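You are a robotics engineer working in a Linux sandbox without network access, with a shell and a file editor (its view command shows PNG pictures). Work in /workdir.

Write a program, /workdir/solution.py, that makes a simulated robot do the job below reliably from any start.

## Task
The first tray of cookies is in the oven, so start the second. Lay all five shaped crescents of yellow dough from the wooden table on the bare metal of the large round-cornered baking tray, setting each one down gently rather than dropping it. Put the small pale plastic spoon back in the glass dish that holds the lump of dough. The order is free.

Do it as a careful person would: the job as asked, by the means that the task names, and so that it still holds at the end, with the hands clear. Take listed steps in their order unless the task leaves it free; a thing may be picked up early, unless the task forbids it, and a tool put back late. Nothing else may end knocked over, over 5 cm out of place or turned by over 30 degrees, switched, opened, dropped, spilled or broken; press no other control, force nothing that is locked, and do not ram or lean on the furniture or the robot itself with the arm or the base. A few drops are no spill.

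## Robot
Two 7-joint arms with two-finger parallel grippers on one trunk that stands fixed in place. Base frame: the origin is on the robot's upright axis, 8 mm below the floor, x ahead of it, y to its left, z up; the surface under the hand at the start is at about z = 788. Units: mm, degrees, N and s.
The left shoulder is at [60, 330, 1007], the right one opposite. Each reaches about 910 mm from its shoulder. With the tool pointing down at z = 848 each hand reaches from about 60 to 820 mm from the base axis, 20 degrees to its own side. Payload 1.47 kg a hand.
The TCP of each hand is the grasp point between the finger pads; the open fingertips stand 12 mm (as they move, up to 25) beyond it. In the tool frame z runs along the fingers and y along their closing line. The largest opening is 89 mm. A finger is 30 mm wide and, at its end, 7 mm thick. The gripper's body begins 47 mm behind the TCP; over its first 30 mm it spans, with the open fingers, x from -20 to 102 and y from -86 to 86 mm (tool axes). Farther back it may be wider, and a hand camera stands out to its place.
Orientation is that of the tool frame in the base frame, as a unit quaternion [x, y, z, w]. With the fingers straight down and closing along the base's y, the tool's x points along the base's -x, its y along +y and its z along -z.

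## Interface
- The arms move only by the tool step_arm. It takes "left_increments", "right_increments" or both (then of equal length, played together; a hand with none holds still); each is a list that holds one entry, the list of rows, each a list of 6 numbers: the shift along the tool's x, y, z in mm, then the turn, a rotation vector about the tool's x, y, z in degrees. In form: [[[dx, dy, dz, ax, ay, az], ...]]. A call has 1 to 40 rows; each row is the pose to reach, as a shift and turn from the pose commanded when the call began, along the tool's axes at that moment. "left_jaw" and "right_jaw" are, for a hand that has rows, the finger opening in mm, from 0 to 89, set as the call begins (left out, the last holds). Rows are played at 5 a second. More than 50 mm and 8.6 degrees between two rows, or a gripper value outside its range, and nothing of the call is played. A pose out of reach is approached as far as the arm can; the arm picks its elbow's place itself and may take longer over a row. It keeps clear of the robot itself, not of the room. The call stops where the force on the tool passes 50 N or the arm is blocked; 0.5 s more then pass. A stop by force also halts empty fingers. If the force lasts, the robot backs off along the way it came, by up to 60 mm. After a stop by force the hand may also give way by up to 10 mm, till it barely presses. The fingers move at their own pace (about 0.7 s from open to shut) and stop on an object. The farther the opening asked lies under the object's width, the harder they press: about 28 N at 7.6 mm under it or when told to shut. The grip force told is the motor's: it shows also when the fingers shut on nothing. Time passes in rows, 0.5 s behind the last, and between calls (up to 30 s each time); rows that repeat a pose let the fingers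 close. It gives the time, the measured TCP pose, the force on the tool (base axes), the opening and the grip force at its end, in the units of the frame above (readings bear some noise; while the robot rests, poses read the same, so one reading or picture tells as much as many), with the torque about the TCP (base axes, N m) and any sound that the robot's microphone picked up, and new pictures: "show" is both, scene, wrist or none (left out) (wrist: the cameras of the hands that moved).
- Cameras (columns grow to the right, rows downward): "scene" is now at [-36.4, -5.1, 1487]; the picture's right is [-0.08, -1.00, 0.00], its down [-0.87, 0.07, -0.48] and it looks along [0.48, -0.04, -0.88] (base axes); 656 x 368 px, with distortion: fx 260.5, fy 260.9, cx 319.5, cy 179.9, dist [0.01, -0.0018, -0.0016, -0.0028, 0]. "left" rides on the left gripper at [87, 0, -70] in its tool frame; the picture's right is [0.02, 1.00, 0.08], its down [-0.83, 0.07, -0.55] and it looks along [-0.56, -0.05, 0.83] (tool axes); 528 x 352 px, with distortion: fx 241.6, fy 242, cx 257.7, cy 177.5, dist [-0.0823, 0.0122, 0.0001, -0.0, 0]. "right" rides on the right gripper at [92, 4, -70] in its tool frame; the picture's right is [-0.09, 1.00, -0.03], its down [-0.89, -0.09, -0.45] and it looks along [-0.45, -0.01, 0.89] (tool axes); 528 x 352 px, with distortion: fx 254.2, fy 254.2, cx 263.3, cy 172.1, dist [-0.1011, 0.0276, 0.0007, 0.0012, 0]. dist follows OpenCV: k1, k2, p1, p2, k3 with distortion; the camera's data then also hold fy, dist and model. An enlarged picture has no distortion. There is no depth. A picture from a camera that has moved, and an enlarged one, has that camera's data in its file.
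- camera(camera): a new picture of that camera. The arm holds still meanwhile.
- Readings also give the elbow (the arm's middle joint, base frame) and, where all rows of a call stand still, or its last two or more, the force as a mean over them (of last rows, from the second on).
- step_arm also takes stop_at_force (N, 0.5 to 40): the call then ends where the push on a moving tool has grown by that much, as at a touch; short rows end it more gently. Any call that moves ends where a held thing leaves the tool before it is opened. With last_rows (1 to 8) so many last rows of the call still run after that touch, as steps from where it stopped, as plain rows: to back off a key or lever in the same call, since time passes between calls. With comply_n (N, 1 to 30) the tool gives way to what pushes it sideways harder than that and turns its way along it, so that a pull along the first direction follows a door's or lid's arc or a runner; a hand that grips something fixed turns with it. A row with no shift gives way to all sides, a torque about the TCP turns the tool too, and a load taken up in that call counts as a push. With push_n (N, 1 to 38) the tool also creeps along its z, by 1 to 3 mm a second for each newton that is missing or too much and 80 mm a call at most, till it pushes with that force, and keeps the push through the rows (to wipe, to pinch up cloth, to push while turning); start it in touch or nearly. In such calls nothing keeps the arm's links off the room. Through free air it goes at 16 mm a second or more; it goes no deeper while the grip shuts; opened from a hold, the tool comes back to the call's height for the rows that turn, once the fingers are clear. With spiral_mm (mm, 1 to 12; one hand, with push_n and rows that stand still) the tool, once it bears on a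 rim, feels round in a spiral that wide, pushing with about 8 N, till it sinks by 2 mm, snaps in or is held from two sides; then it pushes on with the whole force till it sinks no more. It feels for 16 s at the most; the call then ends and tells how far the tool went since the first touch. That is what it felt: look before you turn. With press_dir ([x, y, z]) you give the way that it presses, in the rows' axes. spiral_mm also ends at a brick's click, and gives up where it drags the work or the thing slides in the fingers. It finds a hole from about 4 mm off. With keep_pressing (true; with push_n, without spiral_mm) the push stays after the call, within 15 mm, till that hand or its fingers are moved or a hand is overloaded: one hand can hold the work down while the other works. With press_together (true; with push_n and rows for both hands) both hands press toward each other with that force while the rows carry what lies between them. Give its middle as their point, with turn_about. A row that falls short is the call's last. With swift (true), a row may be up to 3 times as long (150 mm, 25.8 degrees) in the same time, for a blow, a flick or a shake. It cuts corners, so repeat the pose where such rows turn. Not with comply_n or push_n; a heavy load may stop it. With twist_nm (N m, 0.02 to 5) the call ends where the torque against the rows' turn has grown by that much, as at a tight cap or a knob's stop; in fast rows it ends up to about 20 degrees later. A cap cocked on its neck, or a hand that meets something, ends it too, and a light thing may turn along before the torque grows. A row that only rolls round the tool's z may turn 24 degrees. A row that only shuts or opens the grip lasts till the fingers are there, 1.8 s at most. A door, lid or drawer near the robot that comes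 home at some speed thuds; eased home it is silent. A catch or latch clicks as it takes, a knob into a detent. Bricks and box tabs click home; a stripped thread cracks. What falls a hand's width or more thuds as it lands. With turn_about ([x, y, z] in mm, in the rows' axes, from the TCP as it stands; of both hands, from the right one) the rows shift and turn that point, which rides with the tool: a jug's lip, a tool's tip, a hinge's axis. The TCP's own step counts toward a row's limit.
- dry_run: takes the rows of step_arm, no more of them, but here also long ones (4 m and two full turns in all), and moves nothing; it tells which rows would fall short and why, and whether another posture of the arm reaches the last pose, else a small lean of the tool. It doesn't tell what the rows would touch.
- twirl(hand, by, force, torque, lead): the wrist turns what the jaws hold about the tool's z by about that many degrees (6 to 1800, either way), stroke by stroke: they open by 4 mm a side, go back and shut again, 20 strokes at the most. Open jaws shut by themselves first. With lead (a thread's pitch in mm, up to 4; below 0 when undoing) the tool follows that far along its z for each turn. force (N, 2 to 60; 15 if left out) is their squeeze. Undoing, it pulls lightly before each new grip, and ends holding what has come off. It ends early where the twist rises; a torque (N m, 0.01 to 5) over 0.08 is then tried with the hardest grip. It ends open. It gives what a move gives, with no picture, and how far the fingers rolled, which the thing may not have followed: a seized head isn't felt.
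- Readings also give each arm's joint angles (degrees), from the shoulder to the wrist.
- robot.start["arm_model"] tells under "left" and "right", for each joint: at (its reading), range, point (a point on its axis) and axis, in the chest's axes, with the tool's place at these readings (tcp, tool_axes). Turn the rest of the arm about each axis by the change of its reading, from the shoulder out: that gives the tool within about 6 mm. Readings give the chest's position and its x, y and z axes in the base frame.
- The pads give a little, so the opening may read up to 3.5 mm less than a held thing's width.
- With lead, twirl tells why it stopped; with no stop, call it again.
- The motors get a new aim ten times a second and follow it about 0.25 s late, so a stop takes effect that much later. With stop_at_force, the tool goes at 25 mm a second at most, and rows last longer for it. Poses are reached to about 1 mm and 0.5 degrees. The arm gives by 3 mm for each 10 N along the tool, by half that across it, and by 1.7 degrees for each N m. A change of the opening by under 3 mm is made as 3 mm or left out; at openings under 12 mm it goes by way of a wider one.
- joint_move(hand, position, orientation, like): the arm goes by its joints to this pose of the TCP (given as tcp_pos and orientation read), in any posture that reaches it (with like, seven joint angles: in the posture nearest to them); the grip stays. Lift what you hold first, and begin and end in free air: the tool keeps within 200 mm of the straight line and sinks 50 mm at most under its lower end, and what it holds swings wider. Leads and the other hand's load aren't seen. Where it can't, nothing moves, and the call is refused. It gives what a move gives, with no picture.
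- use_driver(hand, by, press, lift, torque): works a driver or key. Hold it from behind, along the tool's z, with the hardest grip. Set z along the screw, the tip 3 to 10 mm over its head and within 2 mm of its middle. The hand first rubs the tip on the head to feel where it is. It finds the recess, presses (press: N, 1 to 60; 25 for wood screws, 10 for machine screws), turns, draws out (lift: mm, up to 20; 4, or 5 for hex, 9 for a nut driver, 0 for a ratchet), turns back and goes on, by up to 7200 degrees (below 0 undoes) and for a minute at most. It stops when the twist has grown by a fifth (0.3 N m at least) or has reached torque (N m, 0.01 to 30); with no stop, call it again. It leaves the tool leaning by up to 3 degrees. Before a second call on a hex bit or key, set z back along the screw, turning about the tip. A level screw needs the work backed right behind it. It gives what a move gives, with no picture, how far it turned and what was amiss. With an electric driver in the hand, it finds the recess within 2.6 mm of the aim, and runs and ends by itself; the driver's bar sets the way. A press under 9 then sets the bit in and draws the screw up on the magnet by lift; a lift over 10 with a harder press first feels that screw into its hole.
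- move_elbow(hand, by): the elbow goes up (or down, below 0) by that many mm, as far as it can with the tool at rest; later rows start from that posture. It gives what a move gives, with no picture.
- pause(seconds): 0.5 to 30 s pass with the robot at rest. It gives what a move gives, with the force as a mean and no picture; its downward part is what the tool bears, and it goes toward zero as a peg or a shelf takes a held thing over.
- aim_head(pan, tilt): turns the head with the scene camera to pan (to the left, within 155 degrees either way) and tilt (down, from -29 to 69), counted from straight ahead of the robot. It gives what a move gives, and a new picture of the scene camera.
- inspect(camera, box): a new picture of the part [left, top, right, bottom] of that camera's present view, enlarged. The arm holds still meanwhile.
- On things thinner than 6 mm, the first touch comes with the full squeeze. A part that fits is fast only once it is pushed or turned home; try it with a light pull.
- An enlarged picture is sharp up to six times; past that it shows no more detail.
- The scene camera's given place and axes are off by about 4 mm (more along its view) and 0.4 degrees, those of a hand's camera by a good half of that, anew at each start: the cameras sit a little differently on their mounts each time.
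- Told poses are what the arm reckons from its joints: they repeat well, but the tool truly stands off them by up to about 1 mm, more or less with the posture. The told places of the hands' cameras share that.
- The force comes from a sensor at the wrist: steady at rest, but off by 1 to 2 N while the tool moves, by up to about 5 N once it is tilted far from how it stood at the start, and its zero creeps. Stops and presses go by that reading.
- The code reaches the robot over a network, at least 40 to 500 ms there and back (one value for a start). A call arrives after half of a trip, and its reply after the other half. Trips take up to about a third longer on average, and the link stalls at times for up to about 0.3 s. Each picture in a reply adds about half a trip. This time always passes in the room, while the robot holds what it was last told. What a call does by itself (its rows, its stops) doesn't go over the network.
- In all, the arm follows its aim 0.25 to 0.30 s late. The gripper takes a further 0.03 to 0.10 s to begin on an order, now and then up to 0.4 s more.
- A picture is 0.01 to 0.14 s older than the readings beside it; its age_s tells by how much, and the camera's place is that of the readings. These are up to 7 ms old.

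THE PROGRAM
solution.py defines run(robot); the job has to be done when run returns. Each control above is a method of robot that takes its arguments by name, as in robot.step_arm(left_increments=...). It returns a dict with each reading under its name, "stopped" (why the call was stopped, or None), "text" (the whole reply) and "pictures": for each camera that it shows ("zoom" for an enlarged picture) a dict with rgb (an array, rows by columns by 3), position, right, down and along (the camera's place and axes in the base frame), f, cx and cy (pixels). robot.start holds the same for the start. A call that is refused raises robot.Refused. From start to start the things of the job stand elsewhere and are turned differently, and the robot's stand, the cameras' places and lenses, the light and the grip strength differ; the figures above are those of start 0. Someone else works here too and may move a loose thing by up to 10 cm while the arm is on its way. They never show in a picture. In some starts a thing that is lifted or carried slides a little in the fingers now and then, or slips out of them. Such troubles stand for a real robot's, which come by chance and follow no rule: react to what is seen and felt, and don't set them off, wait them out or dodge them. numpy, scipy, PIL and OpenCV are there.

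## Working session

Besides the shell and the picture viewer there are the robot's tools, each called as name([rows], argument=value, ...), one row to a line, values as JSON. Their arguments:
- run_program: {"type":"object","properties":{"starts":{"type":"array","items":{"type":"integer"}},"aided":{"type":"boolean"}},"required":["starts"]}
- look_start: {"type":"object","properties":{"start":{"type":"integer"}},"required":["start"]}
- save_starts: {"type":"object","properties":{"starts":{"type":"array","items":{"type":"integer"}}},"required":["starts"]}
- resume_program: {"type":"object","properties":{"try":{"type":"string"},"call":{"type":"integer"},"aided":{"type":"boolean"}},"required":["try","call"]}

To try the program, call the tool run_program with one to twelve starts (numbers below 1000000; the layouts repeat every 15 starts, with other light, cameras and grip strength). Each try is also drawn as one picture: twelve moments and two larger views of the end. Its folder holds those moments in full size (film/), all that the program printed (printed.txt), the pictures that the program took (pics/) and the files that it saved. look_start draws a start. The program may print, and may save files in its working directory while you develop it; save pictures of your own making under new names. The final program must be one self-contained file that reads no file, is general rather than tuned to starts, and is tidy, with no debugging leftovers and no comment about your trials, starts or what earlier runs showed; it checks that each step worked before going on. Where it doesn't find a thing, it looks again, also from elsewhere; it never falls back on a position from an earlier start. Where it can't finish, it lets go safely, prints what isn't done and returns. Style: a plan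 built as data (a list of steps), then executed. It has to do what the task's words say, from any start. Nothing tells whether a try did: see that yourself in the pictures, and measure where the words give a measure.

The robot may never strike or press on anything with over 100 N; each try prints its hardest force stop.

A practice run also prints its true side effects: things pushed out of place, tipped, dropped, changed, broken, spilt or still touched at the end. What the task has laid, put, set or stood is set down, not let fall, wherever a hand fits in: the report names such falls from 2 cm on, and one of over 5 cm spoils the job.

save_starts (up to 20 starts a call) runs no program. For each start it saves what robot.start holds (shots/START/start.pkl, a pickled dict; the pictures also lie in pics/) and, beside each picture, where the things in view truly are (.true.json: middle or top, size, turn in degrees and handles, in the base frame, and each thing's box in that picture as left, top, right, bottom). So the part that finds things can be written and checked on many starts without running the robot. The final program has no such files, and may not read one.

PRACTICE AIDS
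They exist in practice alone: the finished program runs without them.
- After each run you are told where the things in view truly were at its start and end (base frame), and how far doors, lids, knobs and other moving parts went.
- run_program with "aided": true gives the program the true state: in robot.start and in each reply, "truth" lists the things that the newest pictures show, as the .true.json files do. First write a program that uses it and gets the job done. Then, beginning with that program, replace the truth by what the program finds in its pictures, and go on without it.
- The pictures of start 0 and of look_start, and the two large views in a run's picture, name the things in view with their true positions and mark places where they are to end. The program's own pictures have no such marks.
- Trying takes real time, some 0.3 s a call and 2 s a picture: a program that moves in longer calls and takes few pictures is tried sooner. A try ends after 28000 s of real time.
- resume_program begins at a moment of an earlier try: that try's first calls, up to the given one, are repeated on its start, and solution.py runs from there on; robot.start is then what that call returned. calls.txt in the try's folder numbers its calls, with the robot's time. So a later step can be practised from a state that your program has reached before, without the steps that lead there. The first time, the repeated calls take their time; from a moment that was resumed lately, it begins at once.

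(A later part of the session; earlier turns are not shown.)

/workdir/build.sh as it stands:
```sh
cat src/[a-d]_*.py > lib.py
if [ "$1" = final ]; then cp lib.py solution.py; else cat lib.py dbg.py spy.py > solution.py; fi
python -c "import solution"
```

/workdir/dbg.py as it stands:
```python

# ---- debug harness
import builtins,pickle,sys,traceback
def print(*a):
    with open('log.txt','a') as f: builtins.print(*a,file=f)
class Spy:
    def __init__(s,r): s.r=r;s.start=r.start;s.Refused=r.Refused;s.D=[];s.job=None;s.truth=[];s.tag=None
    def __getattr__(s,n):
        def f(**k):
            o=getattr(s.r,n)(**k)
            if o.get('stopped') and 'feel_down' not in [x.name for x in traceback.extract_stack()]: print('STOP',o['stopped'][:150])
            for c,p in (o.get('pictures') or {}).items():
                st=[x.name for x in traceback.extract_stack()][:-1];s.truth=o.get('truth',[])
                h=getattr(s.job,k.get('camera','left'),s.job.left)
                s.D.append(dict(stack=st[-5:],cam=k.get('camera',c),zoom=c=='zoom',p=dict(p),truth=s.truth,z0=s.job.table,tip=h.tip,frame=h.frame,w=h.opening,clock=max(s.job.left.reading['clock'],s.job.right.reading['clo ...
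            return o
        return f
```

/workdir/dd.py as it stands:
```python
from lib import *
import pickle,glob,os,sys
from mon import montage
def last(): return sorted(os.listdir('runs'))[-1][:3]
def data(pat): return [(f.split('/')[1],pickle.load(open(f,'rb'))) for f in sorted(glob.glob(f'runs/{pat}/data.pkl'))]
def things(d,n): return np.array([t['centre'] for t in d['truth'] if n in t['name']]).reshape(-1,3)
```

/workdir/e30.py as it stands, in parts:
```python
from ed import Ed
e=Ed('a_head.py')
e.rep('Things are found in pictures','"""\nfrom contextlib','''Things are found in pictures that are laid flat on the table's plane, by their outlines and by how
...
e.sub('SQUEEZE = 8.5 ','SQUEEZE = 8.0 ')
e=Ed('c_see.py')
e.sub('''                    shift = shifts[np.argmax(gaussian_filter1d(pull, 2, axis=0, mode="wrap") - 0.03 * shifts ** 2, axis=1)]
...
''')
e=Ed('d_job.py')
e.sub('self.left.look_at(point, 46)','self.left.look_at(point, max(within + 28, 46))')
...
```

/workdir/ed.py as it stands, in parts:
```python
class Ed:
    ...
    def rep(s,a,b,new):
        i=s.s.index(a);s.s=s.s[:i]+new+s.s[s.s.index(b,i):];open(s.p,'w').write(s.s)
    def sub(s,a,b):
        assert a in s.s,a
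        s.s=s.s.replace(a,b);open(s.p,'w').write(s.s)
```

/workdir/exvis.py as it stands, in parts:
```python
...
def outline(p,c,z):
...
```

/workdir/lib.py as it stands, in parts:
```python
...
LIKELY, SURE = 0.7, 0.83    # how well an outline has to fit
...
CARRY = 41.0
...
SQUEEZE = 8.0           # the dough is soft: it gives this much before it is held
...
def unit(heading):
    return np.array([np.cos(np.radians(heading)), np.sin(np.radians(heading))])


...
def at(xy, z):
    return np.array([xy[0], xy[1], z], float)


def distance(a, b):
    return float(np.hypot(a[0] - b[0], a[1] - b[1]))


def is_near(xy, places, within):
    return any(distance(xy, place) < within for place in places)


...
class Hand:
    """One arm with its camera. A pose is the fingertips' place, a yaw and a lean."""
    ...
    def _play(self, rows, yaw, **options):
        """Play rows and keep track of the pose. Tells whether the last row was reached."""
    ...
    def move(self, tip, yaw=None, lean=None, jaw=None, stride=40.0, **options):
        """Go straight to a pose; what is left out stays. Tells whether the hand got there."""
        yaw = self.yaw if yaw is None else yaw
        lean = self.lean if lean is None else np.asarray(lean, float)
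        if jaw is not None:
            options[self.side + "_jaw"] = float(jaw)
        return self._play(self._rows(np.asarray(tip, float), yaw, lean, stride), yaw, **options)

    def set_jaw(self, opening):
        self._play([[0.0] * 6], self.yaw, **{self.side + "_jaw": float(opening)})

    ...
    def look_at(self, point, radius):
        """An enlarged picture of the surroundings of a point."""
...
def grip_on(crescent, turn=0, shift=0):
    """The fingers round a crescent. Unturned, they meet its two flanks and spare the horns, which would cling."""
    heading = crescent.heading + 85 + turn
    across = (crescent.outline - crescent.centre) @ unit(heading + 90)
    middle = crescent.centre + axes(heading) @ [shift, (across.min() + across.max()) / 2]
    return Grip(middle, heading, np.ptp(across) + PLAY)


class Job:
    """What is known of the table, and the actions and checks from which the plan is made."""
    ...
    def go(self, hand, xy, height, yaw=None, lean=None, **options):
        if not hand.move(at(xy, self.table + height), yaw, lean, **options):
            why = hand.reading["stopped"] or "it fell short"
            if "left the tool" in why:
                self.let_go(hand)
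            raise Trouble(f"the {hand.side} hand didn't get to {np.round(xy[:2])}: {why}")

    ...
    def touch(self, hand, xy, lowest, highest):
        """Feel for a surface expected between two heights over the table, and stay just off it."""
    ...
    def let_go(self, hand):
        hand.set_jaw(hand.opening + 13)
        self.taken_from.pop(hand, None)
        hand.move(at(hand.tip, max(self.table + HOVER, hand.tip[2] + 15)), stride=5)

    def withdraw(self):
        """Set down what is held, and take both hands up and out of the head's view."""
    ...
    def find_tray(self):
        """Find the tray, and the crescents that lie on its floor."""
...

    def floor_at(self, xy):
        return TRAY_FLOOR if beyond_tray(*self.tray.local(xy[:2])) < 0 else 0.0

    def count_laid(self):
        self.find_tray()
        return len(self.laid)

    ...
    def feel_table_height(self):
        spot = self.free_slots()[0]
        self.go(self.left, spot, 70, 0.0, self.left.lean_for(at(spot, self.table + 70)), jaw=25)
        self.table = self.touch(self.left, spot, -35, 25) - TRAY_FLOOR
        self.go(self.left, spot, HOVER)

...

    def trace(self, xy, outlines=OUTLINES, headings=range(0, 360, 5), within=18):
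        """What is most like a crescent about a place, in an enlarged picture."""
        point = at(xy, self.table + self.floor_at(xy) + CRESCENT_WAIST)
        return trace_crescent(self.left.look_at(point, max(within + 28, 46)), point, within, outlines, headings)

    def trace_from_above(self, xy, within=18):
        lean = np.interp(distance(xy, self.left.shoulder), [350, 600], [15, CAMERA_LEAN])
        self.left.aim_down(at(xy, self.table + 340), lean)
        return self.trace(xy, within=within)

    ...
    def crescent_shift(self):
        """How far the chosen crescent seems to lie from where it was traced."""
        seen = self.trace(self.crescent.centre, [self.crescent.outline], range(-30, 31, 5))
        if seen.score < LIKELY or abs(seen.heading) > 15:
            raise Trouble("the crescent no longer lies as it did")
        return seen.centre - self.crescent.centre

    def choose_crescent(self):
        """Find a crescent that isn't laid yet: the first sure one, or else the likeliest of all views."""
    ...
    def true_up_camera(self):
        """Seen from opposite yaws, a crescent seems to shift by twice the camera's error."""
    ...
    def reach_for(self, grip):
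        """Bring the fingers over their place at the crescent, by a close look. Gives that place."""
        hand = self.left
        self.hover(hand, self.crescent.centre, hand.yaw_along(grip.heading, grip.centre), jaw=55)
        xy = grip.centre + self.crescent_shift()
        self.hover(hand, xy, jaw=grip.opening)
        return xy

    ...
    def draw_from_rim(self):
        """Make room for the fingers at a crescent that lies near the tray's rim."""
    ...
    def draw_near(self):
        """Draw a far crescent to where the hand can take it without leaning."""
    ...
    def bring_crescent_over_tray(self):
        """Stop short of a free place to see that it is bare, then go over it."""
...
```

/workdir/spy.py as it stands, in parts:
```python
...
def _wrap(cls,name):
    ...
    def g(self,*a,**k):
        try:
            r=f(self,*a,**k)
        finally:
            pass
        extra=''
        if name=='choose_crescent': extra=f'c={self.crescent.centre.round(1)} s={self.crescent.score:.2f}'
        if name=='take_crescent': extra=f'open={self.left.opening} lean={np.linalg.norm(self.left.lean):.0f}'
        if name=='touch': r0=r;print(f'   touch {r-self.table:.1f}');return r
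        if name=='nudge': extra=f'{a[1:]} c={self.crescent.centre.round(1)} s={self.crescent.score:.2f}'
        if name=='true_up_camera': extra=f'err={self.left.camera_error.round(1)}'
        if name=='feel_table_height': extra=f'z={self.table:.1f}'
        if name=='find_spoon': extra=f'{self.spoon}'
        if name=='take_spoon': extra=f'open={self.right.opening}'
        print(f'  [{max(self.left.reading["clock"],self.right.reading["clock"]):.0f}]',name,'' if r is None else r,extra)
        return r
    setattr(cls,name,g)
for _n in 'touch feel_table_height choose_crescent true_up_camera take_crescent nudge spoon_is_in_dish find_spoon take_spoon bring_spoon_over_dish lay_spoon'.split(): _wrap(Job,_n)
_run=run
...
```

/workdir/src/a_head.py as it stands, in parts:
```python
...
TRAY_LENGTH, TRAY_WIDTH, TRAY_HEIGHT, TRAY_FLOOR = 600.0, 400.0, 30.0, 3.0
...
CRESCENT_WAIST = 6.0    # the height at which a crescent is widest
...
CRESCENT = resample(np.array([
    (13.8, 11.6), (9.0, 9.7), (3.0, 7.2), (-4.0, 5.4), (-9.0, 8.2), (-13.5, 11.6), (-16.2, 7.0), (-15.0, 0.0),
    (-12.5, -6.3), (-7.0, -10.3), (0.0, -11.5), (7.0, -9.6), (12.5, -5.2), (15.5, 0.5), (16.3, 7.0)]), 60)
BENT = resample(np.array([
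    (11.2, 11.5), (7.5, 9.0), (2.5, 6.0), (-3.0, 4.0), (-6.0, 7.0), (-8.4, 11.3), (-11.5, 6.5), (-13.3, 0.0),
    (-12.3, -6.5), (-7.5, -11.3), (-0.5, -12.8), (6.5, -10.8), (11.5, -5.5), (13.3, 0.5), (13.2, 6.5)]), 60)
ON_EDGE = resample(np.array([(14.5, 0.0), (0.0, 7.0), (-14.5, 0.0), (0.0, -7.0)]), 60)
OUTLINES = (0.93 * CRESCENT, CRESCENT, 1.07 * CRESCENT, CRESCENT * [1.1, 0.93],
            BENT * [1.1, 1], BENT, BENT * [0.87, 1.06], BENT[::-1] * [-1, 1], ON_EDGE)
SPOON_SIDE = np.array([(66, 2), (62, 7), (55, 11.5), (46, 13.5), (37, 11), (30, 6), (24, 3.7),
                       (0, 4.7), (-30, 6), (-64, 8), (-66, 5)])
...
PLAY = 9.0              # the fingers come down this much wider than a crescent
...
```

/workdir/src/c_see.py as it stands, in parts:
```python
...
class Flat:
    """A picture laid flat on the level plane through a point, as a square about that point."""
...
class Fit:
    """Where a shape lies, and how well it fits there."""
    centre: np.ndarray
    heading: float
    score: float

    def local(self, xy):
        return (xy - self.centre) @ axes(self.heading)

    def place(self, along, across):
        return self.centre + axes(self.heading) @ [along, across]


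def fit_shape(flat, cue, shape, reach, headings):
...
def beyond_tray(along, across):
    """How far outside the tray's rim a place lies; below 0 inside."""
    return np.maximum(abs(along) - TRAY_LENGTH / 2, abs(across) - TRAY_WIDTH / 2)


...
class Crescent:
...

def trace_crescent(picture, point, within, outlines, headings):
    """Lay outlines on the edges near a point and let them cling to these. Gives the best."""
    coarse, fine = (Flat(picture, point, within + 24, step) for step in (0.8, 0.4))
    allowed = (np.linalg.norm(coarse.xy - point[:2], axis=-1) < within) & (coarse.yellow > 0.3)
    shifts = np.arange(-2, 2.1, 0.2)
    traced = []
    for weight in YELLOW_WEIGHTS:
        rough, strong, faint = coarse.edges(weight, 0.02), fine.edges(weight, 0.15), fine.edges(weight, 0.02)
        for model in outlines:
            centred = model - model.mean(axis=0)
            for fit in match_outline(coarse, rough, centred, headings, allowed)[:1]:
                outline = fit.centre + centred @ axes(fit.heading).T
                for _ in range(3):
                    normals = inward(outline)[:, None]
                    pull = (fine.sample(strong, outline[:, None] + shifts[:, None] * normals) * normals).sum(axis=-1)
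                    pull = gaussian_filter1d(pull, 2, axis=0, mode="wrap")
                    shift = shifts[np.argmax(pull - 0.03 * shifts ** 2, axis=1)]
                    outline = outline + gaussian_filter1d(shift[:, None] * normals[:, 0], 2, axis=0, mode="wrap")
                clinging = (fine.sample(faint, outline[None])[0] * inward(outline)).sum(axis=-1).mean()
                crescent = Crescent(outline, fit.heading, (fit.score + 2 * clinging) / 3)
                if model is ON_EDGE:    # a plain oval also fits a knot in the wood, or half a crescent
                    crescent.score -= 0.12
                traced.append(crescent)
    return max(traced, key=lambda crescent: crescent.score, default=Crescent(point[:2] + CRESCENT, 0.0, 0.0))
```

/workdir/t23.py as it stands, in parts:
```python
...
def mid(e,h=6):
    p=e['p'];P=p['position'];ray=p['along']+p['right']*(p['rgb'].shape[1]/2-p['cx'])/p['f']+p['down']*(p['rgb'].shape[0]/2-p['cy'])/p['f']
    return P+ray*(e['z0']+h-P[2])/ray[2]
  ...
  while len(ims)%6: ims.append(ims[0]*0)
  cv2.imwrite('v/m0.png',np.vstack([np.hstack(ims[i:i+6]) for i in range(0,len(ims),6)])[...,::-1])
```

```bash
cd /workdir && cat > t24.py <<'E'
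from t23 import *
for n,D in data(sys.argv[1]):
    o=[]
    for i,e in enumerate(D):
        if 'take_crescent' in e['stack'] and 'reach_for' not in e['stack']:
            h=D[i-1];pt=mid(h)
            t=[d for d in D[:i] if 'trace_from_above' in d['stack'] and distance(mid(d),pt)<35][-1]
            k=trace_crescent(t['p'],mid(t),30 if 'trace_pushed' in t['stack'] else 18,OUTLINES,range(0,360,5))
            o.append(f"{grip_on(k).opening-PLAY-8:.1f}/{e['w']}({k.score:.2f},{h['w']})")
    print(n,*o)
E
python t24.py '023_*'
```

```text
023_start60 24.5/22.0(0.99,54.8) 24.6/24.4(0.99,54.3) 24.3/24.0(0.99,54.8) 24.3/24.0(0.98,54.8) 22.9/20.9(0.98,54.3)
023_start62 24.8/24.9(0.99,54.3) 25.1/24.9(0.99,54.9) 23.8/24.1(0.99,54.9) 24.6/24.9(0.99,54.3) 24.8/24.9(0.99,54.9)
023_start63 24.9/24.8(0.99,54.8) 24.8/24.8(0.99,54.8) 25.1/24.8(0.99,54.8) 24.9/24.8(0.99,54.8) 23.9/24.0(0.98,54.8)
023_start64 24.4/22.7(0.99,54.7) 24.6/24.3(0.99,54.4) 24.5/24.3(0.98,54.4) 23.1/22.7(0.98,54.7) 24.1/23.7(0.96,54.7)
023_start65 24.5/22.0(0.99,54.8) 24.3/24.5(0.99,54.5) 24.2/24.0(0.99,54.8) 24.5/24.5(0.99,54.5) 23.1/22.8(0.98,54.8)
023_start67 24.4/24.4(0.99,54.5) 24.5/24.8(0.99,54.7) 23.6/20.9(0.99,54.7) 24.4/23.9(0.98,54.7) 23.9/23.7(0.99,54.5)
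023_start71 24.8/24.8(0.99,54.8) 24.6/24.0(0.99,54.8) 24.3/23.2(0.99,54.4) 23.4/22.8(0.99,54.8) 24.1/20.8(0.99,54.4)
023_start72 25.2/24.4(0.99,54.5) 24.7/24.9(0.99,54.8) 24.1/23.5(0.98,54.5) 24.4/24.9(0.98,54.8) 24.9/24.9(0.99,54.5)
023_start73 24.6/24.3(0.99,54.3) 24.9/24.3(0.99,54.3) 24.0/23.5(0.98,54.8) 24.2/24.0(0.99,54.8) 23.2/22.7(0.97,54.8)
023_start74 24.8/24.8(0.99,54.8) 24.6/24.4(0.99,54.4) 24.8/24.8(0.99,54.4) 24.7/24.4(0.99,54.4) 23.7/23.6(0.99,55.6)
```

```bash
cd /workdir && cat > ex14.py <<'E'

def run(robot):
    L=Hand(robot,'left');rng=np.random.default_rng(0)
    L.move(L.tip+[0,0,1])
    for V in ('one','two','rows','big'):
        o=[]
        for k in range(30):
            w=24+rng.uniform(-1,1)
            L.set_jaw(w+(17 if V!='big' else 30));L.move(L.tip+[0,0,-4])
            t0=L.reading['clock']
            if V=='two': L.set_jaw(w+5)
            if V=='rows': L._play([[0.]*6]*4,L.yaw,left_jaw=float(w))
            else: L.set_jaw(w)
            a=L.opening-w;dt=L.reading['clock']-t0
            L.move(L.tip+[0,0,4]);b=L.opening-w
            o.append((a,b,dt))
        o=np.array(o);print(V,np.median(o,axis=0).round(2),[tuple(x.round(1).tolist()) for x in o if abs(x[:2]).max()>0.9])
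E
cat lib.py dbg.py ex14.py > solution.py
```

```text
(no output)
```

run_program(starts=[65], aided=true)

```text
start 65: the program ran to its end; ended at 491 s after 511 calls; force stops 0; side effects: none; picture: runs/024_start65/film.png
truly, at the start (base frame, mm): dough crescent middle [537.0, 269.0, 777.0]; round-cornered baking tray middle [578.0, -32.0, 787.0], turned -82.0 degrees; dough crescent middle [541.0, 327.0, 777.0]; dough crescent middle [676.0, 320.0, 777.0]; dough crescent middle [743.0, 244.0, 777.0]; dough crescent middle [296.0, 300.0, 777.0]; plastic spoon middle [345.0, -408.0, 773.0], turned 136.0 degrees; glass dish middle [599.0, -432.0, 793.0], turned -44.0 degrees; dough bit middle [590.0, -407.0, 780.0]; dough bit middle [564.0, -429.0, 781.0]
truly, at the end (base frame, mm): dough crescent middle [537.0, 269.0, 777.0]; round-cornered baking tray middle [578.0, -32.0, 787.0], turned -82.0 degrees; dough crescent middle [541.0, 327.0, 777.0]; dough crescent middle [676.0, 320.0, 777.0]; dough crescent middle [743.0, 244.0, 777.0]; dough crescent middle [296.0, 300.0, 777.0]; plastic spoon middle [345.0, -408.0, 773.0], turned 136.0 degrees; glass dish middle [599.0, -432.0, 793.0], turned -44.0 degrees; dough bit middle [590.0, -407.0, 780.0]; dough bit middle [564.0, -429.0, 781.0]
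```

```bash
cd /workdir && cat runs/024_*/log.txt
```

```text
one [0.13 0.13 1.  ] []
two [-0.13 -0.13  2.  ] []
rows [0.01 0.01 1.6 ] []
big [0.05 0.05 1.2 ] []
```

```bash
cd /workdir && cat > ex14.py <<'E'

def run(robot):
    robot=Spy(robot);J=robot.job=Job(robot);L=J.left
    f=lambda w:f"{L.opening-w:+.1f}/{L.reading['left_grasp_force']:.0f}"
    try:
        J.withdraw();J.find_tray();J.feel_table_height();J.choose_crescent();J.true_up_camera()
        for k in range(5):
            J.find_tray();J.choose_crescent();J.draw_near();J.draw_from_rim()
            grip=grip_on(J.crescent);xy=J.reach_for(grip);J.touch(L,xy,-5,18);w=grip.opening-PLAY-SQUEEZE
            o=[f(w)];t=L.reading['clock'];L.set_jaw(w);o+=[f(w),f"t{L.reading['clock']-t:.1f}"]
            L.reading=robot.pause(seconds=0.5);o.append(f(w))
            J.go(L,xy,CARRY,stride=8);o.append(f(w))
            J.bring_crescent_over_tray();o.append(f(w))
            J.touch(L,L.tip,-3,15);o.append(f(w)+' |')
            for r in range(4):
                L.set_jaw(w+17);L.set_jaw(w);o.append(f(w))
            J.let_go(L);print(*o)
    except Exception: print(traceback.format_exc()[-300:])
    robot.aim_head(pan=120,tilt=-20)
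    for h in (L,J.right): h.move(h.shoulder+[500,0,250],0,[30,0]);h.move(h.shoulder+[650,0,450],0,[110,0])
E
cat lib.py dbg.py ex14.py > solution.py
```

```text
(no output)
```

run_program(starts=[60,64,65,71], aided=true)

```text
start 60: the program ran to its end; ended at 295 s after 178 calls; force stops 0; side effects: none; picture: runs/025_start60/film.png
truly, at the start (base frame, mm): dough crescent middle [520.0, 373.0, 794.0]; round-cornered baking tray middle [607.0, 6.0, 803.0], turned -84.0 degrees; dough crescent middle [541.0, 276.0, 794.0]; dough crescent middle [751.0, 257.0, 794.0]; dough crescent middle [601.0, 291.0, 794.0]; dough crescent middle [359.0, 350.0, 794.0]; plastic spoon middle [332.0, -398.0, 790.0], turned -85.0 degrees; glass dish middle [535.0, -388.0, 810.0], turned -72.0 degrees; dough bit middle [506.0, -369.0, 798.0]; dough bit middle [540.0, -362.0, 797.0]
truly, at the end (base frame, mm): dough crescent middle [632.0, 69.0, 797.0]; round-cornered baking tray middle [607.0, 6.0, 803.0], turned -84.0 degrees; dough crescent middle [567.0, 61.0, 799.0]

start 64: the program ran to its end; ended at 328 s after 178 calls; force stops 0; side effects: none; picture: runs/025_start64/film.png
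truly, at the start (base frame, mm): dough crescent middle [536.0, 338.0, 778.0]; round-cornered baking tray middle [467.0, -20.0, 788.0], turned -84.0 degrees; dough crescent middle [659.0, 301.0, 778.0]; dough crescent middle [602.0, 314.0, 778.0]; dough crescent middle [437.0, 321.0, 778.0]; dough crescent middle [264.0, 331.0, 778.0]; plastic spoon middle [222.0, -521.0, 775.0], turned 69.0 degrees; glass dish middle [549.0, -471.0, 794.0], turned -124.0 degrees
truly, at the end (base frame, mm): round-cornered baking tray middle [467.0, -20.0, 788.0], turned -84.0 degrees; dough crescent middle [425.0, 36.0, 781.0]; dough crescent middle [364.0, 29.0, 781.0]

start 65: the program ran to its end; ended at 302 s after 179 calls; force stops 0; side effects: none; picture: runs/025_start65/film.png
truly, at the start (base frame, mm): dough crescent middle [537.0, 269.0, 777.0]; round-cornered baking tray middle [578.0, -32.0, 787.0], turned -82.0 degrees; dough crescent middle [541.0, 327.0, 777.0]; dough crescent middle [676.0, 320.0, 777.0]; dough crescent middle [743.0, 244.0, 777.0]; dough crescent middle [296.0, 300.0, 777.0]; plastic spoon middle [345.0, -408.0, 773.0], turned 136.0 degrees; glass dish middle [599.0, -432.0, 793.0], turned -44.0 degrees; dough bit middle [590.0, -407.0, 780.0]; dough bit middle [564.0, -429.0, 781.0]
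truly, at the end (base frame, mm): round-cornered baking tray middle [578.0, -32.0, 787.0], turned -82.0 degrees; dough crescent middle [404.0, 6.0, 780.0]; dough crescent middle [470.0, 15.0, 780.0]

start 71: the program ran to its end; ended at 319 s after 179 calls; force stops 0; side effects: none; picture: runs/025_start71/film.png
truly, at the start (base frame, mm): dough crescent middle [344.0, 273.0, 795.0]; round-cornered baking tray middle [575.0, -103.0, 804.0], turned -94.0 degrees; dough crescent middle [542.0, 278.0, 795.0]; dough crescent middle [511.0, 151.0, 795.0]; dough crescent middle [628.0, 264.0, 795.0]; dough crescent middle [451.0, 277.0, 795.0]; plastic spoon middle [241.0, -375.0, 791.0], turned 44.0 degrees; glass dish middle [608.0, -498.0, 811.0], turned -108.0 degrees; dough bit middle [596.0, -465.0, 799.0]; dough bit middle [627.0, -480.0, 798.0]
truly, at the end (base frame, mm): dough crescent middle [546.0, -114.0, 798.0]; round-cornered baking tray middle [575.0, -103.0, 804.0], turned -94.0 degrees; dough crescent middle [551.0, -43.0, 798.0]; dough crescent middle [487.0, -41.0, 798.0]; dough crescent middle [419.0, -36.0, 798.0]; dough crescent middle [608.0, -46.0, 798.0]
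truly, parts that move: mixer speed slider slides from 0 (shut) to 24 (open) mm: 0 at the start, 0 to 0 on the way, 0 at the end
```

```bash
cd /workdir && cat runs/025_*/log.txt
```

```text
+17.0/0 -0.2/0 t1.0 -0.2/0 -0.2/0 -0.2/1 -0.2/0 | -0.2/0 -0.2/1 -0.2/1 +0.3/0
+16.9/0 +0.2/0 t1.8 +0.2/0 +0.2/0 +0.2/0 +0.2/0 | +0.2/0 +0.2/0 +0.2/0 +0.2/0
+16.4/0 -0.3/0 t5.7 -0.3/0 -0.3/0 -0.3/0 -0.3/0 | -0.3/0 -0.3/0 -0.3/0 -0.3/0
+17.1/0 -0.5/0 t1.8 -0.5/0 -0.5/0 -0.5/0 -0.5/0 | -0.5/0 -0.5/0 -0.5/0 -0.5/0
+16.7/0 +0.0/1 t1.3 +0.0/0 -0.5/0 -0.5/0 -0.5/0 | +0.0/0 +0.0/0 +0.0/0 +0.0/0
+17.1/0 -0.5/0 t1.9 -0.5/0 -0.5/0 -0.5/0 -0.5/0 | -0.5/0 -0.5/0 -0.5/0 -0.5/0
+17.1/0 -0.2/0 t5.7 -0.2/1 -0.2/0 -0.2/0 -0.2/0 | -0.2/0 -0.2/0 +0.5/0 +0.5/0
+16.8/0 -0.5/0 t5.7 -0.5/0 -0.5/0 -0.5/0 -0.5/0 | -0.5/0 -0.5/0 -0.2/0 -0.2/0
+16.3/0 -0.3/0 t5.8 -0.3/1 -0.3/0 -0.3/0 -0.3/0 | -0.3/0 -0.3/0 -0.3/0 -0.3/0
+17.3/0 +0.7/0 t5.7 +0.7/0 +0.7/0 +0.7/0 +0.7/0 | +0.7/0 +0.7/1 +0.7/1 +0.7/0
+16.9/0 -1.1/1 t1.1 -1.1/0 -1.1/0 -1.1/0 -1.1/0 | -0.1/0 -0.1/0 -0.1/0 -0.1/0
+17.4/0 -0.6/0 t5.6 -0.6/0 -0.6/0 -0.6/0 -0.6/0 | +0.2/0 +0.2/0 +0.2/0 +0.2/0
+17.2/0 -1.1/0 t5.6 -1.1/0 -1.1/0 -1.1/0 -1.1/0 | +0.2/0 +0.2/0 +0.2/0 +0.2/0
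+17.3/0 -2.7/0 t5.6 -2.7/0 -2.7/0 -2.7/0 -2.7/0 | -0.7/0 -0.7/0 -0.7/0 -0.7/0
+16.8/0 -0.4/0 t1.0 -0.4/0 -0.4/1 -0.4/0 -0.4/0 | -0.4/0 -0.4/0 -0.4/0 -0.4/0
+17.2/0 -1.5/0 t1.2 -1.5/1 -1.5/0 -1.5/0 -1.5/0 | +0.5/0 +0.5/0 +0.5/0 +0.1/0
+16.9/0 -0.2/0 t5.7 -0.2/0 -0.2/0 -0.2/0 -0.2/1 | -0.2/0 -0.2/0 -0.2/0 +0.2/0
+16.7/0 -0.5/0 t5.6 -0.5/0 -0.5/0 -0.5/0 -0.5/0 | -0.5/0 -0.5/0 -0.1/0 -0.1/0
+16.5/0 -0.3/0 t5.7 -0.3/0 -0.3/0 -0.3/0 -0.3/0 | -0.3/0 -0.3/0 -0.3/0 -0.3/1
+16.7/0 -0.5/0 t5.6 -0.5/0 -0.5/0 -0.5/0 -0.5/0 | -0.5/0 -0.1/0 -0.1/0 -0.1/0
```

```bash
cd /workdir && cat > ex14.py <<'E'

def run(robot):
    robot=Spy(robot);J=robot.job=Job(robot);L=J.left
    f=lambda w:f"{L.opening-w:+.1f}"
    def tru():
        L.look_at(P,40)
        T=np.array([t['centre'] for t in robot.truth if 'cres' in t['name']]).reshape(-1,3)
        return T[np.argmin(np.linalg.norm(T-P,axis=1))] if len(T) else np.full(3,np.nan)
    o=[]
    try:
        J.withdraw();J.find_tray();J.feel_table_height();J.choose_crescent();J.true_up_camera()
        for k in range(5):
          try:
            J.find_tray();J.choose_crescent();J.draw_near();J.draw_from_rim()
            grip=grip_on(J.crescent);xy=J.reach_for(grip);J.touch(L,xy,-5,18);w=grip.opening-PLAY-SQUEEZE
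            L.set_jaw(w+3.5);o+=[f(w+3.5)];L.set_jaw(w);o+=[f(w)]
            J.go(L,xy,CARRY,stride=8)
            if J.trace(J.crescent.centre, within=10).score > SURE: o.append('STAYED |');J.let_go(L);continue
            J.bring_crescent_over_tray()
            J.touch(L,L.tip,-3,15);P=at(L.tip,J.table+9);c0=tru()
            J.let_go(L);c1=tru();o.append(f'm{distance(c0,c1):.0f} |')
          except Trouble as t: o.append(str(t)[:70])
    except Exception: print(traceback.format_exc()[-300:])
    print(*o)
    robot.aim_head(pan=120,tilt=-20)
    for h in (L,J.right): h.move(h.shoulder+[500,0,250],0,[30,0]);h.move(h.shoulder+[650,0,450],0,[110,0])
E
cat lib.py dbg.py ex14.py > solution.py
```

```text
(no output)
```

run_program(starts=[60,64,65,67,71,72], aided=true)

```text
start 60: the program ran to its end; ended at 244 s after 146 calls; force stops 0; side effects: none; picture: runs/026_start60/film.png
truly, at the start (base frame, mm): dough crescent middle [520.0, 373.0, 794.0]; round-cornered baking tray middle [607.0, 6.0, 803.0], turned -84.0 degrees; dough crescent middle [541.0, 276.0, 794.0]; dough crescent middle [751.0, 257.0, 794.0]; dough crescent middle [601.0, 291.0, 794.0]; dough crescent middle [359.0, 350.0, 794.0]; plastic spoon middle [332.0, -398.0, 790.0], turned -85.0 degrees; glass dish middle [535.0, -388.0, 810.0], turned -72.0 degrees; dough bit middle [506.0, -369.0, 798.0]; dough bit middle [540.0, -362.0, 797.0]
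truly, at the end (base frame, mm): dough crescent middle [563.0, 64.0, 799.0]; round-cornered baking tray middle [607.0, 6.0, 803.0], turned -84.0 degrees; dough crescent middle [504.0, 54.0, 797.0]

start 64: the program ran to its end; ended at 270 s after 144 calls; force stops 0; side effects: none; picture: runs/026_start64/film.png
truly, at the start (base frame, mm): dough crescent middle [536.0, 338.0, 778.0]; round-cornered baking tray middle [467.0, -20.0, 788.0], turned -84.0 degrees; dough crescent middle [659.0, 301.0, 778.0]; dough crescent middle [602.0, 314.0, 778.0]; dough crescent middle [437.0, 321.0, 778.0]; dough crescent middle [264.0, 331.0, 778.0]; plastic spoon middle [222.0, -521.0, 775.0], turned 69.0 degrees; glass dish middle [549.0, -471.0, 794.0], turned -124.0 degrees
truly, at the end (base frame, mm): round-cornered baking tray middle [467.0, -20.0, 788.0], turned -84.0 degrees; dough crescent middle [428.0, 34.0, 781.0]; dough crescent middle [366.0, 28.0, 781.0]

start 65: the program ran to its end; ended at 263 s after 153 calls; force stops 0; side effects: none; picture: runs/026_start65/film.png
truly, at the start (base frame, mm): dough crescent middle [537.0, 269.0, 777.0]; round-cornered baking tray middle [578.0, -32.0, 787.0], turned -82.0 degrees; dough crescent middle [541.0, 327.0, 777.0]; dough crescent middle [676.0, 320.0, 777.0]; dough crescent middle [743.0, 244.0, 777.0]; dough crescent middle [296.0, 300.0, 777.0]; plastic spoon middle [345.0, -408.0, 773.0], turned 136.0 degrees; glass dish middle [599.0, -432.0, 793.0], turned -44.0 degrees; dough bit middle [590.0, -407.0, 780.0]; dough bit middle [564.0, -429.0, 781.0]
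truly, at the end (base frame, mm): round-cornered baking tray middle [578.0, -32.0, 787.0], turned -82.0 degrees; dough crescent middle [406.0, 6.0, 780.0]; dough crescent middle [477.0, 28.0, 780.0]

start 67: the program ran to its end; ended at 302 s after 155 calls; force stops 0; side effects: none; picture: runs/026_start67/film.png
truly, at the start (base frame, mm): dough crescent middle [680.0, 340.0, 790.0]; round-cornered baking tray middle [606.0, -12.0, 799.0], turned 97.0 degrees; dough crescent middle [749.0, 313.0, 790.0]; dough crescent middle [423.0, 295.0, 789.0]; dough crescent middle [578.0, 392.0, 790.0]; dough crescent middle [312.0, 332.0, 790.0]; plastic spoon middle [331.0, -486.0, 786.0], turned -85.0 degrees; glass dish middle [575.0, -383.0, 806.0], turned -87.0 degrees
truly, at the end (base frame, mm): round-cornered baking tray middle [606.0, -12.0, 799.0], turned 97.0 degrees; dough crescent middle [495.0, 37.0, 793.0]; dough crescent middle [438.0, 24.0, 793.0]
truly, parts that move: mixer speed slider slides from 0 (shut) to 24 (open) mm: 0 at the start, 0 to 0 on the way, 0 at the end

start 71: the program ran to its end; ended at 266 s after 152 calls; force stops 0; side effects: none; picture: runs/026_start71/film.png
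truly, at the start (base frame, mm): dough crescent middle [344.0, 273.0, 795.0]; round-cornered baking tray middle [575.0, -103.0, 804.0], turned -94.0 degrees; dough crescent middle [542.0, 278.0, 795.0]; dough crescent middle [511.0, 151.0, 795.0]; dough crescent middle [628.0, 264.0, 795.0]; dough crescent middle [451.0, 277.0, 795.0]; plastic spoon middle [241.0, -375.0, 791.0], turned 44.0 degrees; glass dish middle [608.0, -498.0, 811.0], turned -108.0 degrees; dough bit middle [596.0, -465.0, 799.0]; dough bit middle [627.0, -480.0, 798.0]
truly, at the end (base frame, mm): dough crescent middle [545.0, -114.0, 798.0]; round-cornered baking tray middle [575.0, -103.0, 804.0], turned -94.0 degrees; dough crescent middle [548.0, -43.0, 798.0]; dough crescent middle [487.0, -42.0, 798.0]; dough crescent middle [402.0, -56.0, 798.0]; dough crescent middle [608.0, -45.0, 798.0]
truly, parts that move: mixer speed slider slides from 0 (shut) to 24 (open) mm: 0 at the start, 0 to 0 on the way, 0 at the end

start 72: the program ran to its end; ended at 286 s after 154 calls; force stops 0; side effects: none; picture: runs/026_start72/film.png
truly, at the start (base frame, mm): dough crescent middle [307.0, 319.0, 786.0]; round-cornered baking tray middle [600.0, -26.0, 795.0], turned -83.0 degrees; dough crescent middle [720.0, 263.0, 786.0]; dough crescent middle [534.0, 345.0, 786.0]; dough crescent middle [525.0, 270.0, 786.0]; dough crescent middle [259.0, 229.0, 786.0]; plastic spoon middle [339.0, -330.0, 782.0], turned -1.0 degrees; glass dish middle [618.0, -466.0, 802.0], turned -64.0 degrees; dough bit middle [587.0, -450.0, 790.0]
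truly, at the end (base frame, mm): dough crescent middle [435.0, 15.0, 789.0]; round-cornered baking tray middle [600.0, -26.0, 795.0], turned -83.0 degrees; dough crescent middle [492.0, 24.0, 789.0]
```

```bash
cd /workdir && cat runs/026_*/log.txt
```

```text
-0.3 -1.6 m0 | +0.3 -2.2 m1 | -0.0 -0.4 STAYED | -0.1 -2.1 m5 | -0.0 -0.4 m1 |
-0.4 +0.6 STAYED | -0.6 -1.9 m26 | -0.6 -1.3 m0 | +0.3 -2.0 m1 | -0.1 -1.7 m0 |
-0.4 -1.6 m21 | +0.0 -1.3 m39 | -0.2 -1.4 m0 | -0.3 -1.8 m13 | +0.2 -1.6 m0 |
-0.3 +0.4 m20 | +0.2 -0.4 m0 | -0.4 +0.3 m1 | -0.7 +0.0 m1 | -0.2 +0.1 m3 |
-0.4 -1.7 m0 | -0.1 -1.9 m1 | +0.1 -1.1 m0 | +0.2 -2.3 m25 | +0.5 -2.0 m0 |
-0.3 -1.7 m0 | -0.4 -0.9 m1 | +0.4 -2.2 m1 | +0.1 -1.6 m0 | -0.2 -1.6 m0 |
```

```bash
cd /workdir && sh build.sh && cat > t25.py <<'E'
from t23 import *
R=[]
for n,D in data('022_*')+data('023_start65')+data('017_start1[679]')+data('017_start21'):
    seen=[]
    for i,e in enumerate(D):
        if 'trace_from_above' in e['stack'] and 'choose_crescent' not in e['stack']:
            pt=mid(e,9)
            if pt[1]>110: continue
            k=trace_crescent(e['p'],pt,18,OUTLINES[:-1],range(0,360,5));o=trace_crescent(e['p'],pt,18,[ON_EDGE,ON_EDGE*[1,1.25]],range(0,180,5))
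            T=things(e,'cres');z=T[np.argmin(np.linalg.norm(T-pt,axis=1))][2]-e['z0'] if len(T) else 0
            if k.score<0.6 or k.score>0.965 or is_near(k.centre,seen,2): continue
            seen.append(k.centre)
            F=Flat(e['p'],at(k.centre,pt[2]),25,0.4);c=np.ascontiguousarray(np.uint8(F.rgb))
            P=lambda xy:np.int32((xy-F.xy[0,0])/0.4)
            cv2.polylines(c,[P(np.array([o.centre-22*unit(o.heading),o.centre+22*unit(o.heading)]))],False,(255,0,0),1)
            c=np.ascontiguousarray(c[::-1])
            cv2.putText(c,f"{k.score:.2f} o{o.score+.12:.2f} z{z:.0f}",(2,12),0,.42,(0,255,255),1);cv2.putText(c,n[1:3]+' '+n[9:],(2,122),0,.42,(0,255,255),1)
            R.append((k.score,c))
R.sort(key=lambda r:r[0]);ims=[r[1] for r in R];print(len(ims))
while len(ims)%12: ims.append(ims[0]*0)
cv2.imwrite('v/m0.png',np.vstack([np.hstack(ims[i:i+12]) for i in range(0,len(ims),12)])[...,::-1])
E
python t25.py
```

```text
40
```

View /workdir/v/m0.png

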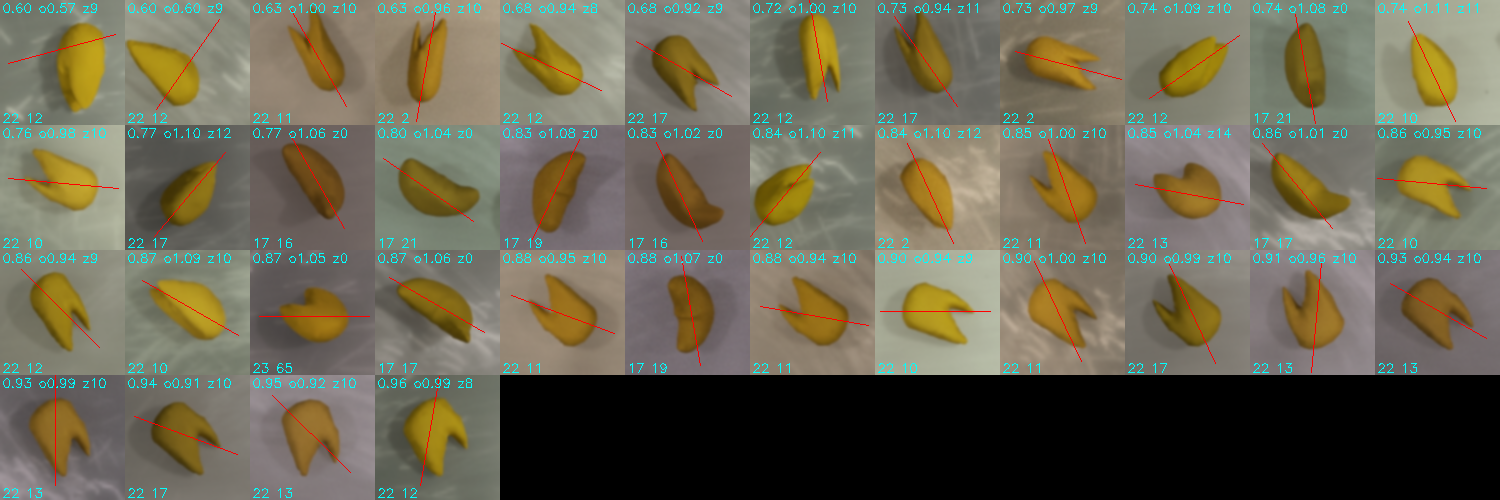

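```bash
cd /workdir && cat > e31.py <<'E'
from ed import Ed
e=Ed('a_head.py')
e.rep('ON_EDGE = resample','SPOON_SIDE =','''OVAL = resample(np.array([(14.5, 0.0), (0.0, 7.0), (-14.5, 0.0), (0.0, -7.0)]), 60)
LYING = (0.93 * CRESCENT, CRESCENT, 1.07 * CRESCENT, CRESCENT * [1.1, 0.93],
         BENT * [1.1, 1], BENT, BENT * [0.87, 1.06], BENT[::-1] * [-1, 1])
ON_EDGE = (OVAL, OVAL * [1, 1.25])
''')
e=Ed('c_see.py')
e.rep('''    score: float

    @property
    def centre''','def trace_crescent','''    score: float
    on_edge: bool = False

    @property
    def centre(self):
        return self.outline.mean(axis=0)


''')
e.rep('''                crescent = Crescent(outline, fit.heading''','    return max(traced','''                traced.append(Crescent(outline, fit.heading, (fit.score + 2 * clinging) / 3))
''')
e.s+='''

def crescent_in(picture, point, within, on_wood):
    """What is most like a crescent near a point, be it lying or on edge."""
    lying = trace_crescent(picture, point, within, LYING, range(0, 360, 5))
    standing = trace_crescent(picture, point, within, ON_EDGE, range(0, 180, 5))
    standing.on_edge = True
    if on_wood:     # a plain oval also fits a knot, or the half of a crescent that stands out from the wood
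        standing.score -= 0.12
    return max(lying, standing, key=lambda crescent: crescent.score)
'''
e.sub('xx','xx') if 0 else open(e.p,'w').write(e.s)
e=Ed('d_job.py')
e.rep('    def floor_at','    def count_laid','''    def is_on_tray(self, xy):
        return beyond_tray(*self.tray.local(xy[:2])) < 0

''')
e.rep('    def trace(self','    def trace_from_above','''    def close_up(self, xy, within):
        """An enlarged picture of where a crescent may lie, and that point."""
        point = at(xy, self.table + TRAY_FLOOR * self.is_on_tray(xy) + CRESCENT_WAIST)
        return self.left.look_at(point, max(within + 28, 46)), point

    def trace(self, xy, within):
        return crescent_in(*self.close_up(xy, within), within, on_wood=not self.is_on_tray(xy))

''')
e.sub('return self.trace(xy, within=within)','return self.trace(xy, within)')
e.sub('''        seen = self.trace(self.crescent.centre, [self.crescent.outline], range(-30, 31, 5))
''','''        seen = trace_crescent(*self.close_up(self.crescent.centre, 18), 18, [self.crescent.outline], range(-30, 31, 5))
''')
E
python e31.py && sh build.sh && grep -n "floor_at\|OUTLINES" lib.py; awk 'length>120' lib.py
cat > t26.py <<'E'
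from t23 import *
from multiprocessing import Pool
def f(a):
    n,i,e=a;pt=mid(e)
    l=trace_crescent(e['p'],pt,18,LYING,range(0,360,5))
    o=[trace_crescent(e['p'],pt,18,[m],range(0,180,5)).score-.12 for m in ON_EDGE]
    return n,i,'take' if 'take_crescent' in e['stack'] else 'top',l.score,*o
if __name__=='__main__':
    cv2.setNumThreads(1)
    A=[(n,i,e) for n,D in data('017_*')+data('021_*')+data('023_*') for i,e in enumerate(D) if e['zoom'] and ('choose_crescent' in e['stack'] or ('take_crescent' in e['stack'] and 'crescent_shift' not in e['stack']))]
    R=Pool(4).map(f,A);print(len(R))
    print(np.histogram([r[3] for r in R if r[2]=='top'],np.arange(.3,1.01,.05))[0])
    print(np.histogram([r[3] for r in R if r[2]=='take'],np.arange(.3,1.01,.05))[0])
    for r in R:
        if max(r[4:])>max(0.66,r[3]-0.05): print(r[:3],np.round(r[3:],2))
E
time python t26.py
```

```text
657
[ 10  11   9  43  63  40 125  66  11  11   4   1   2 141]
[ 0  4 11 20 34 19 18  8  4  2  0  0  0  0]
('017_start15', 9, 'take') [0.69 0.75 0.66]
('017_start15', 26, 'top') [0.75 0.73 0.74]
('017_start15', 36, 'top') [0.77 0.72 0.73]
('017_start15', 124, 'top') [0.73 0.69 0.63]
('017_start15', 145, 'top') [0.75 0.72 0.61]
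('017_start15', 172, 'top') [0.74 0.7  0.64]
('017_start15', 197, 'top') [0.73 0.68 0.62]
('017_start15', 234, 'top') [0.74 0.72 0.64]
('017_start15', 258, 'top') [0.71 0.7  0.62]
('017_start15', 283, 'top') [0.73 0.71 0.49]
('017_start15', 308, 'top') [0.75 0.71 0.6 ]
('017_start15', 331, 'top') [0.75 0.7  0.65]
('017_start16', 16, 'take') [0.73 0.7  0.68]
real	4m50.487s
user	9m24.463s
sys	0m2.940s
```

```bash
cd /workdir && sed -i "s/take_crescent nudge/take_crescent nudge trace_pushed all_lie_flat/; s/if name=='nudge': extra=f'{a\[1:\]} c/if name=='trace_pushed': extra=f'edge={self.crescent.on_edge} c/" spy.py && sh build.sh && echo "SQUEEZE=10.0" >> solution.py
```

```text
(no output)
```

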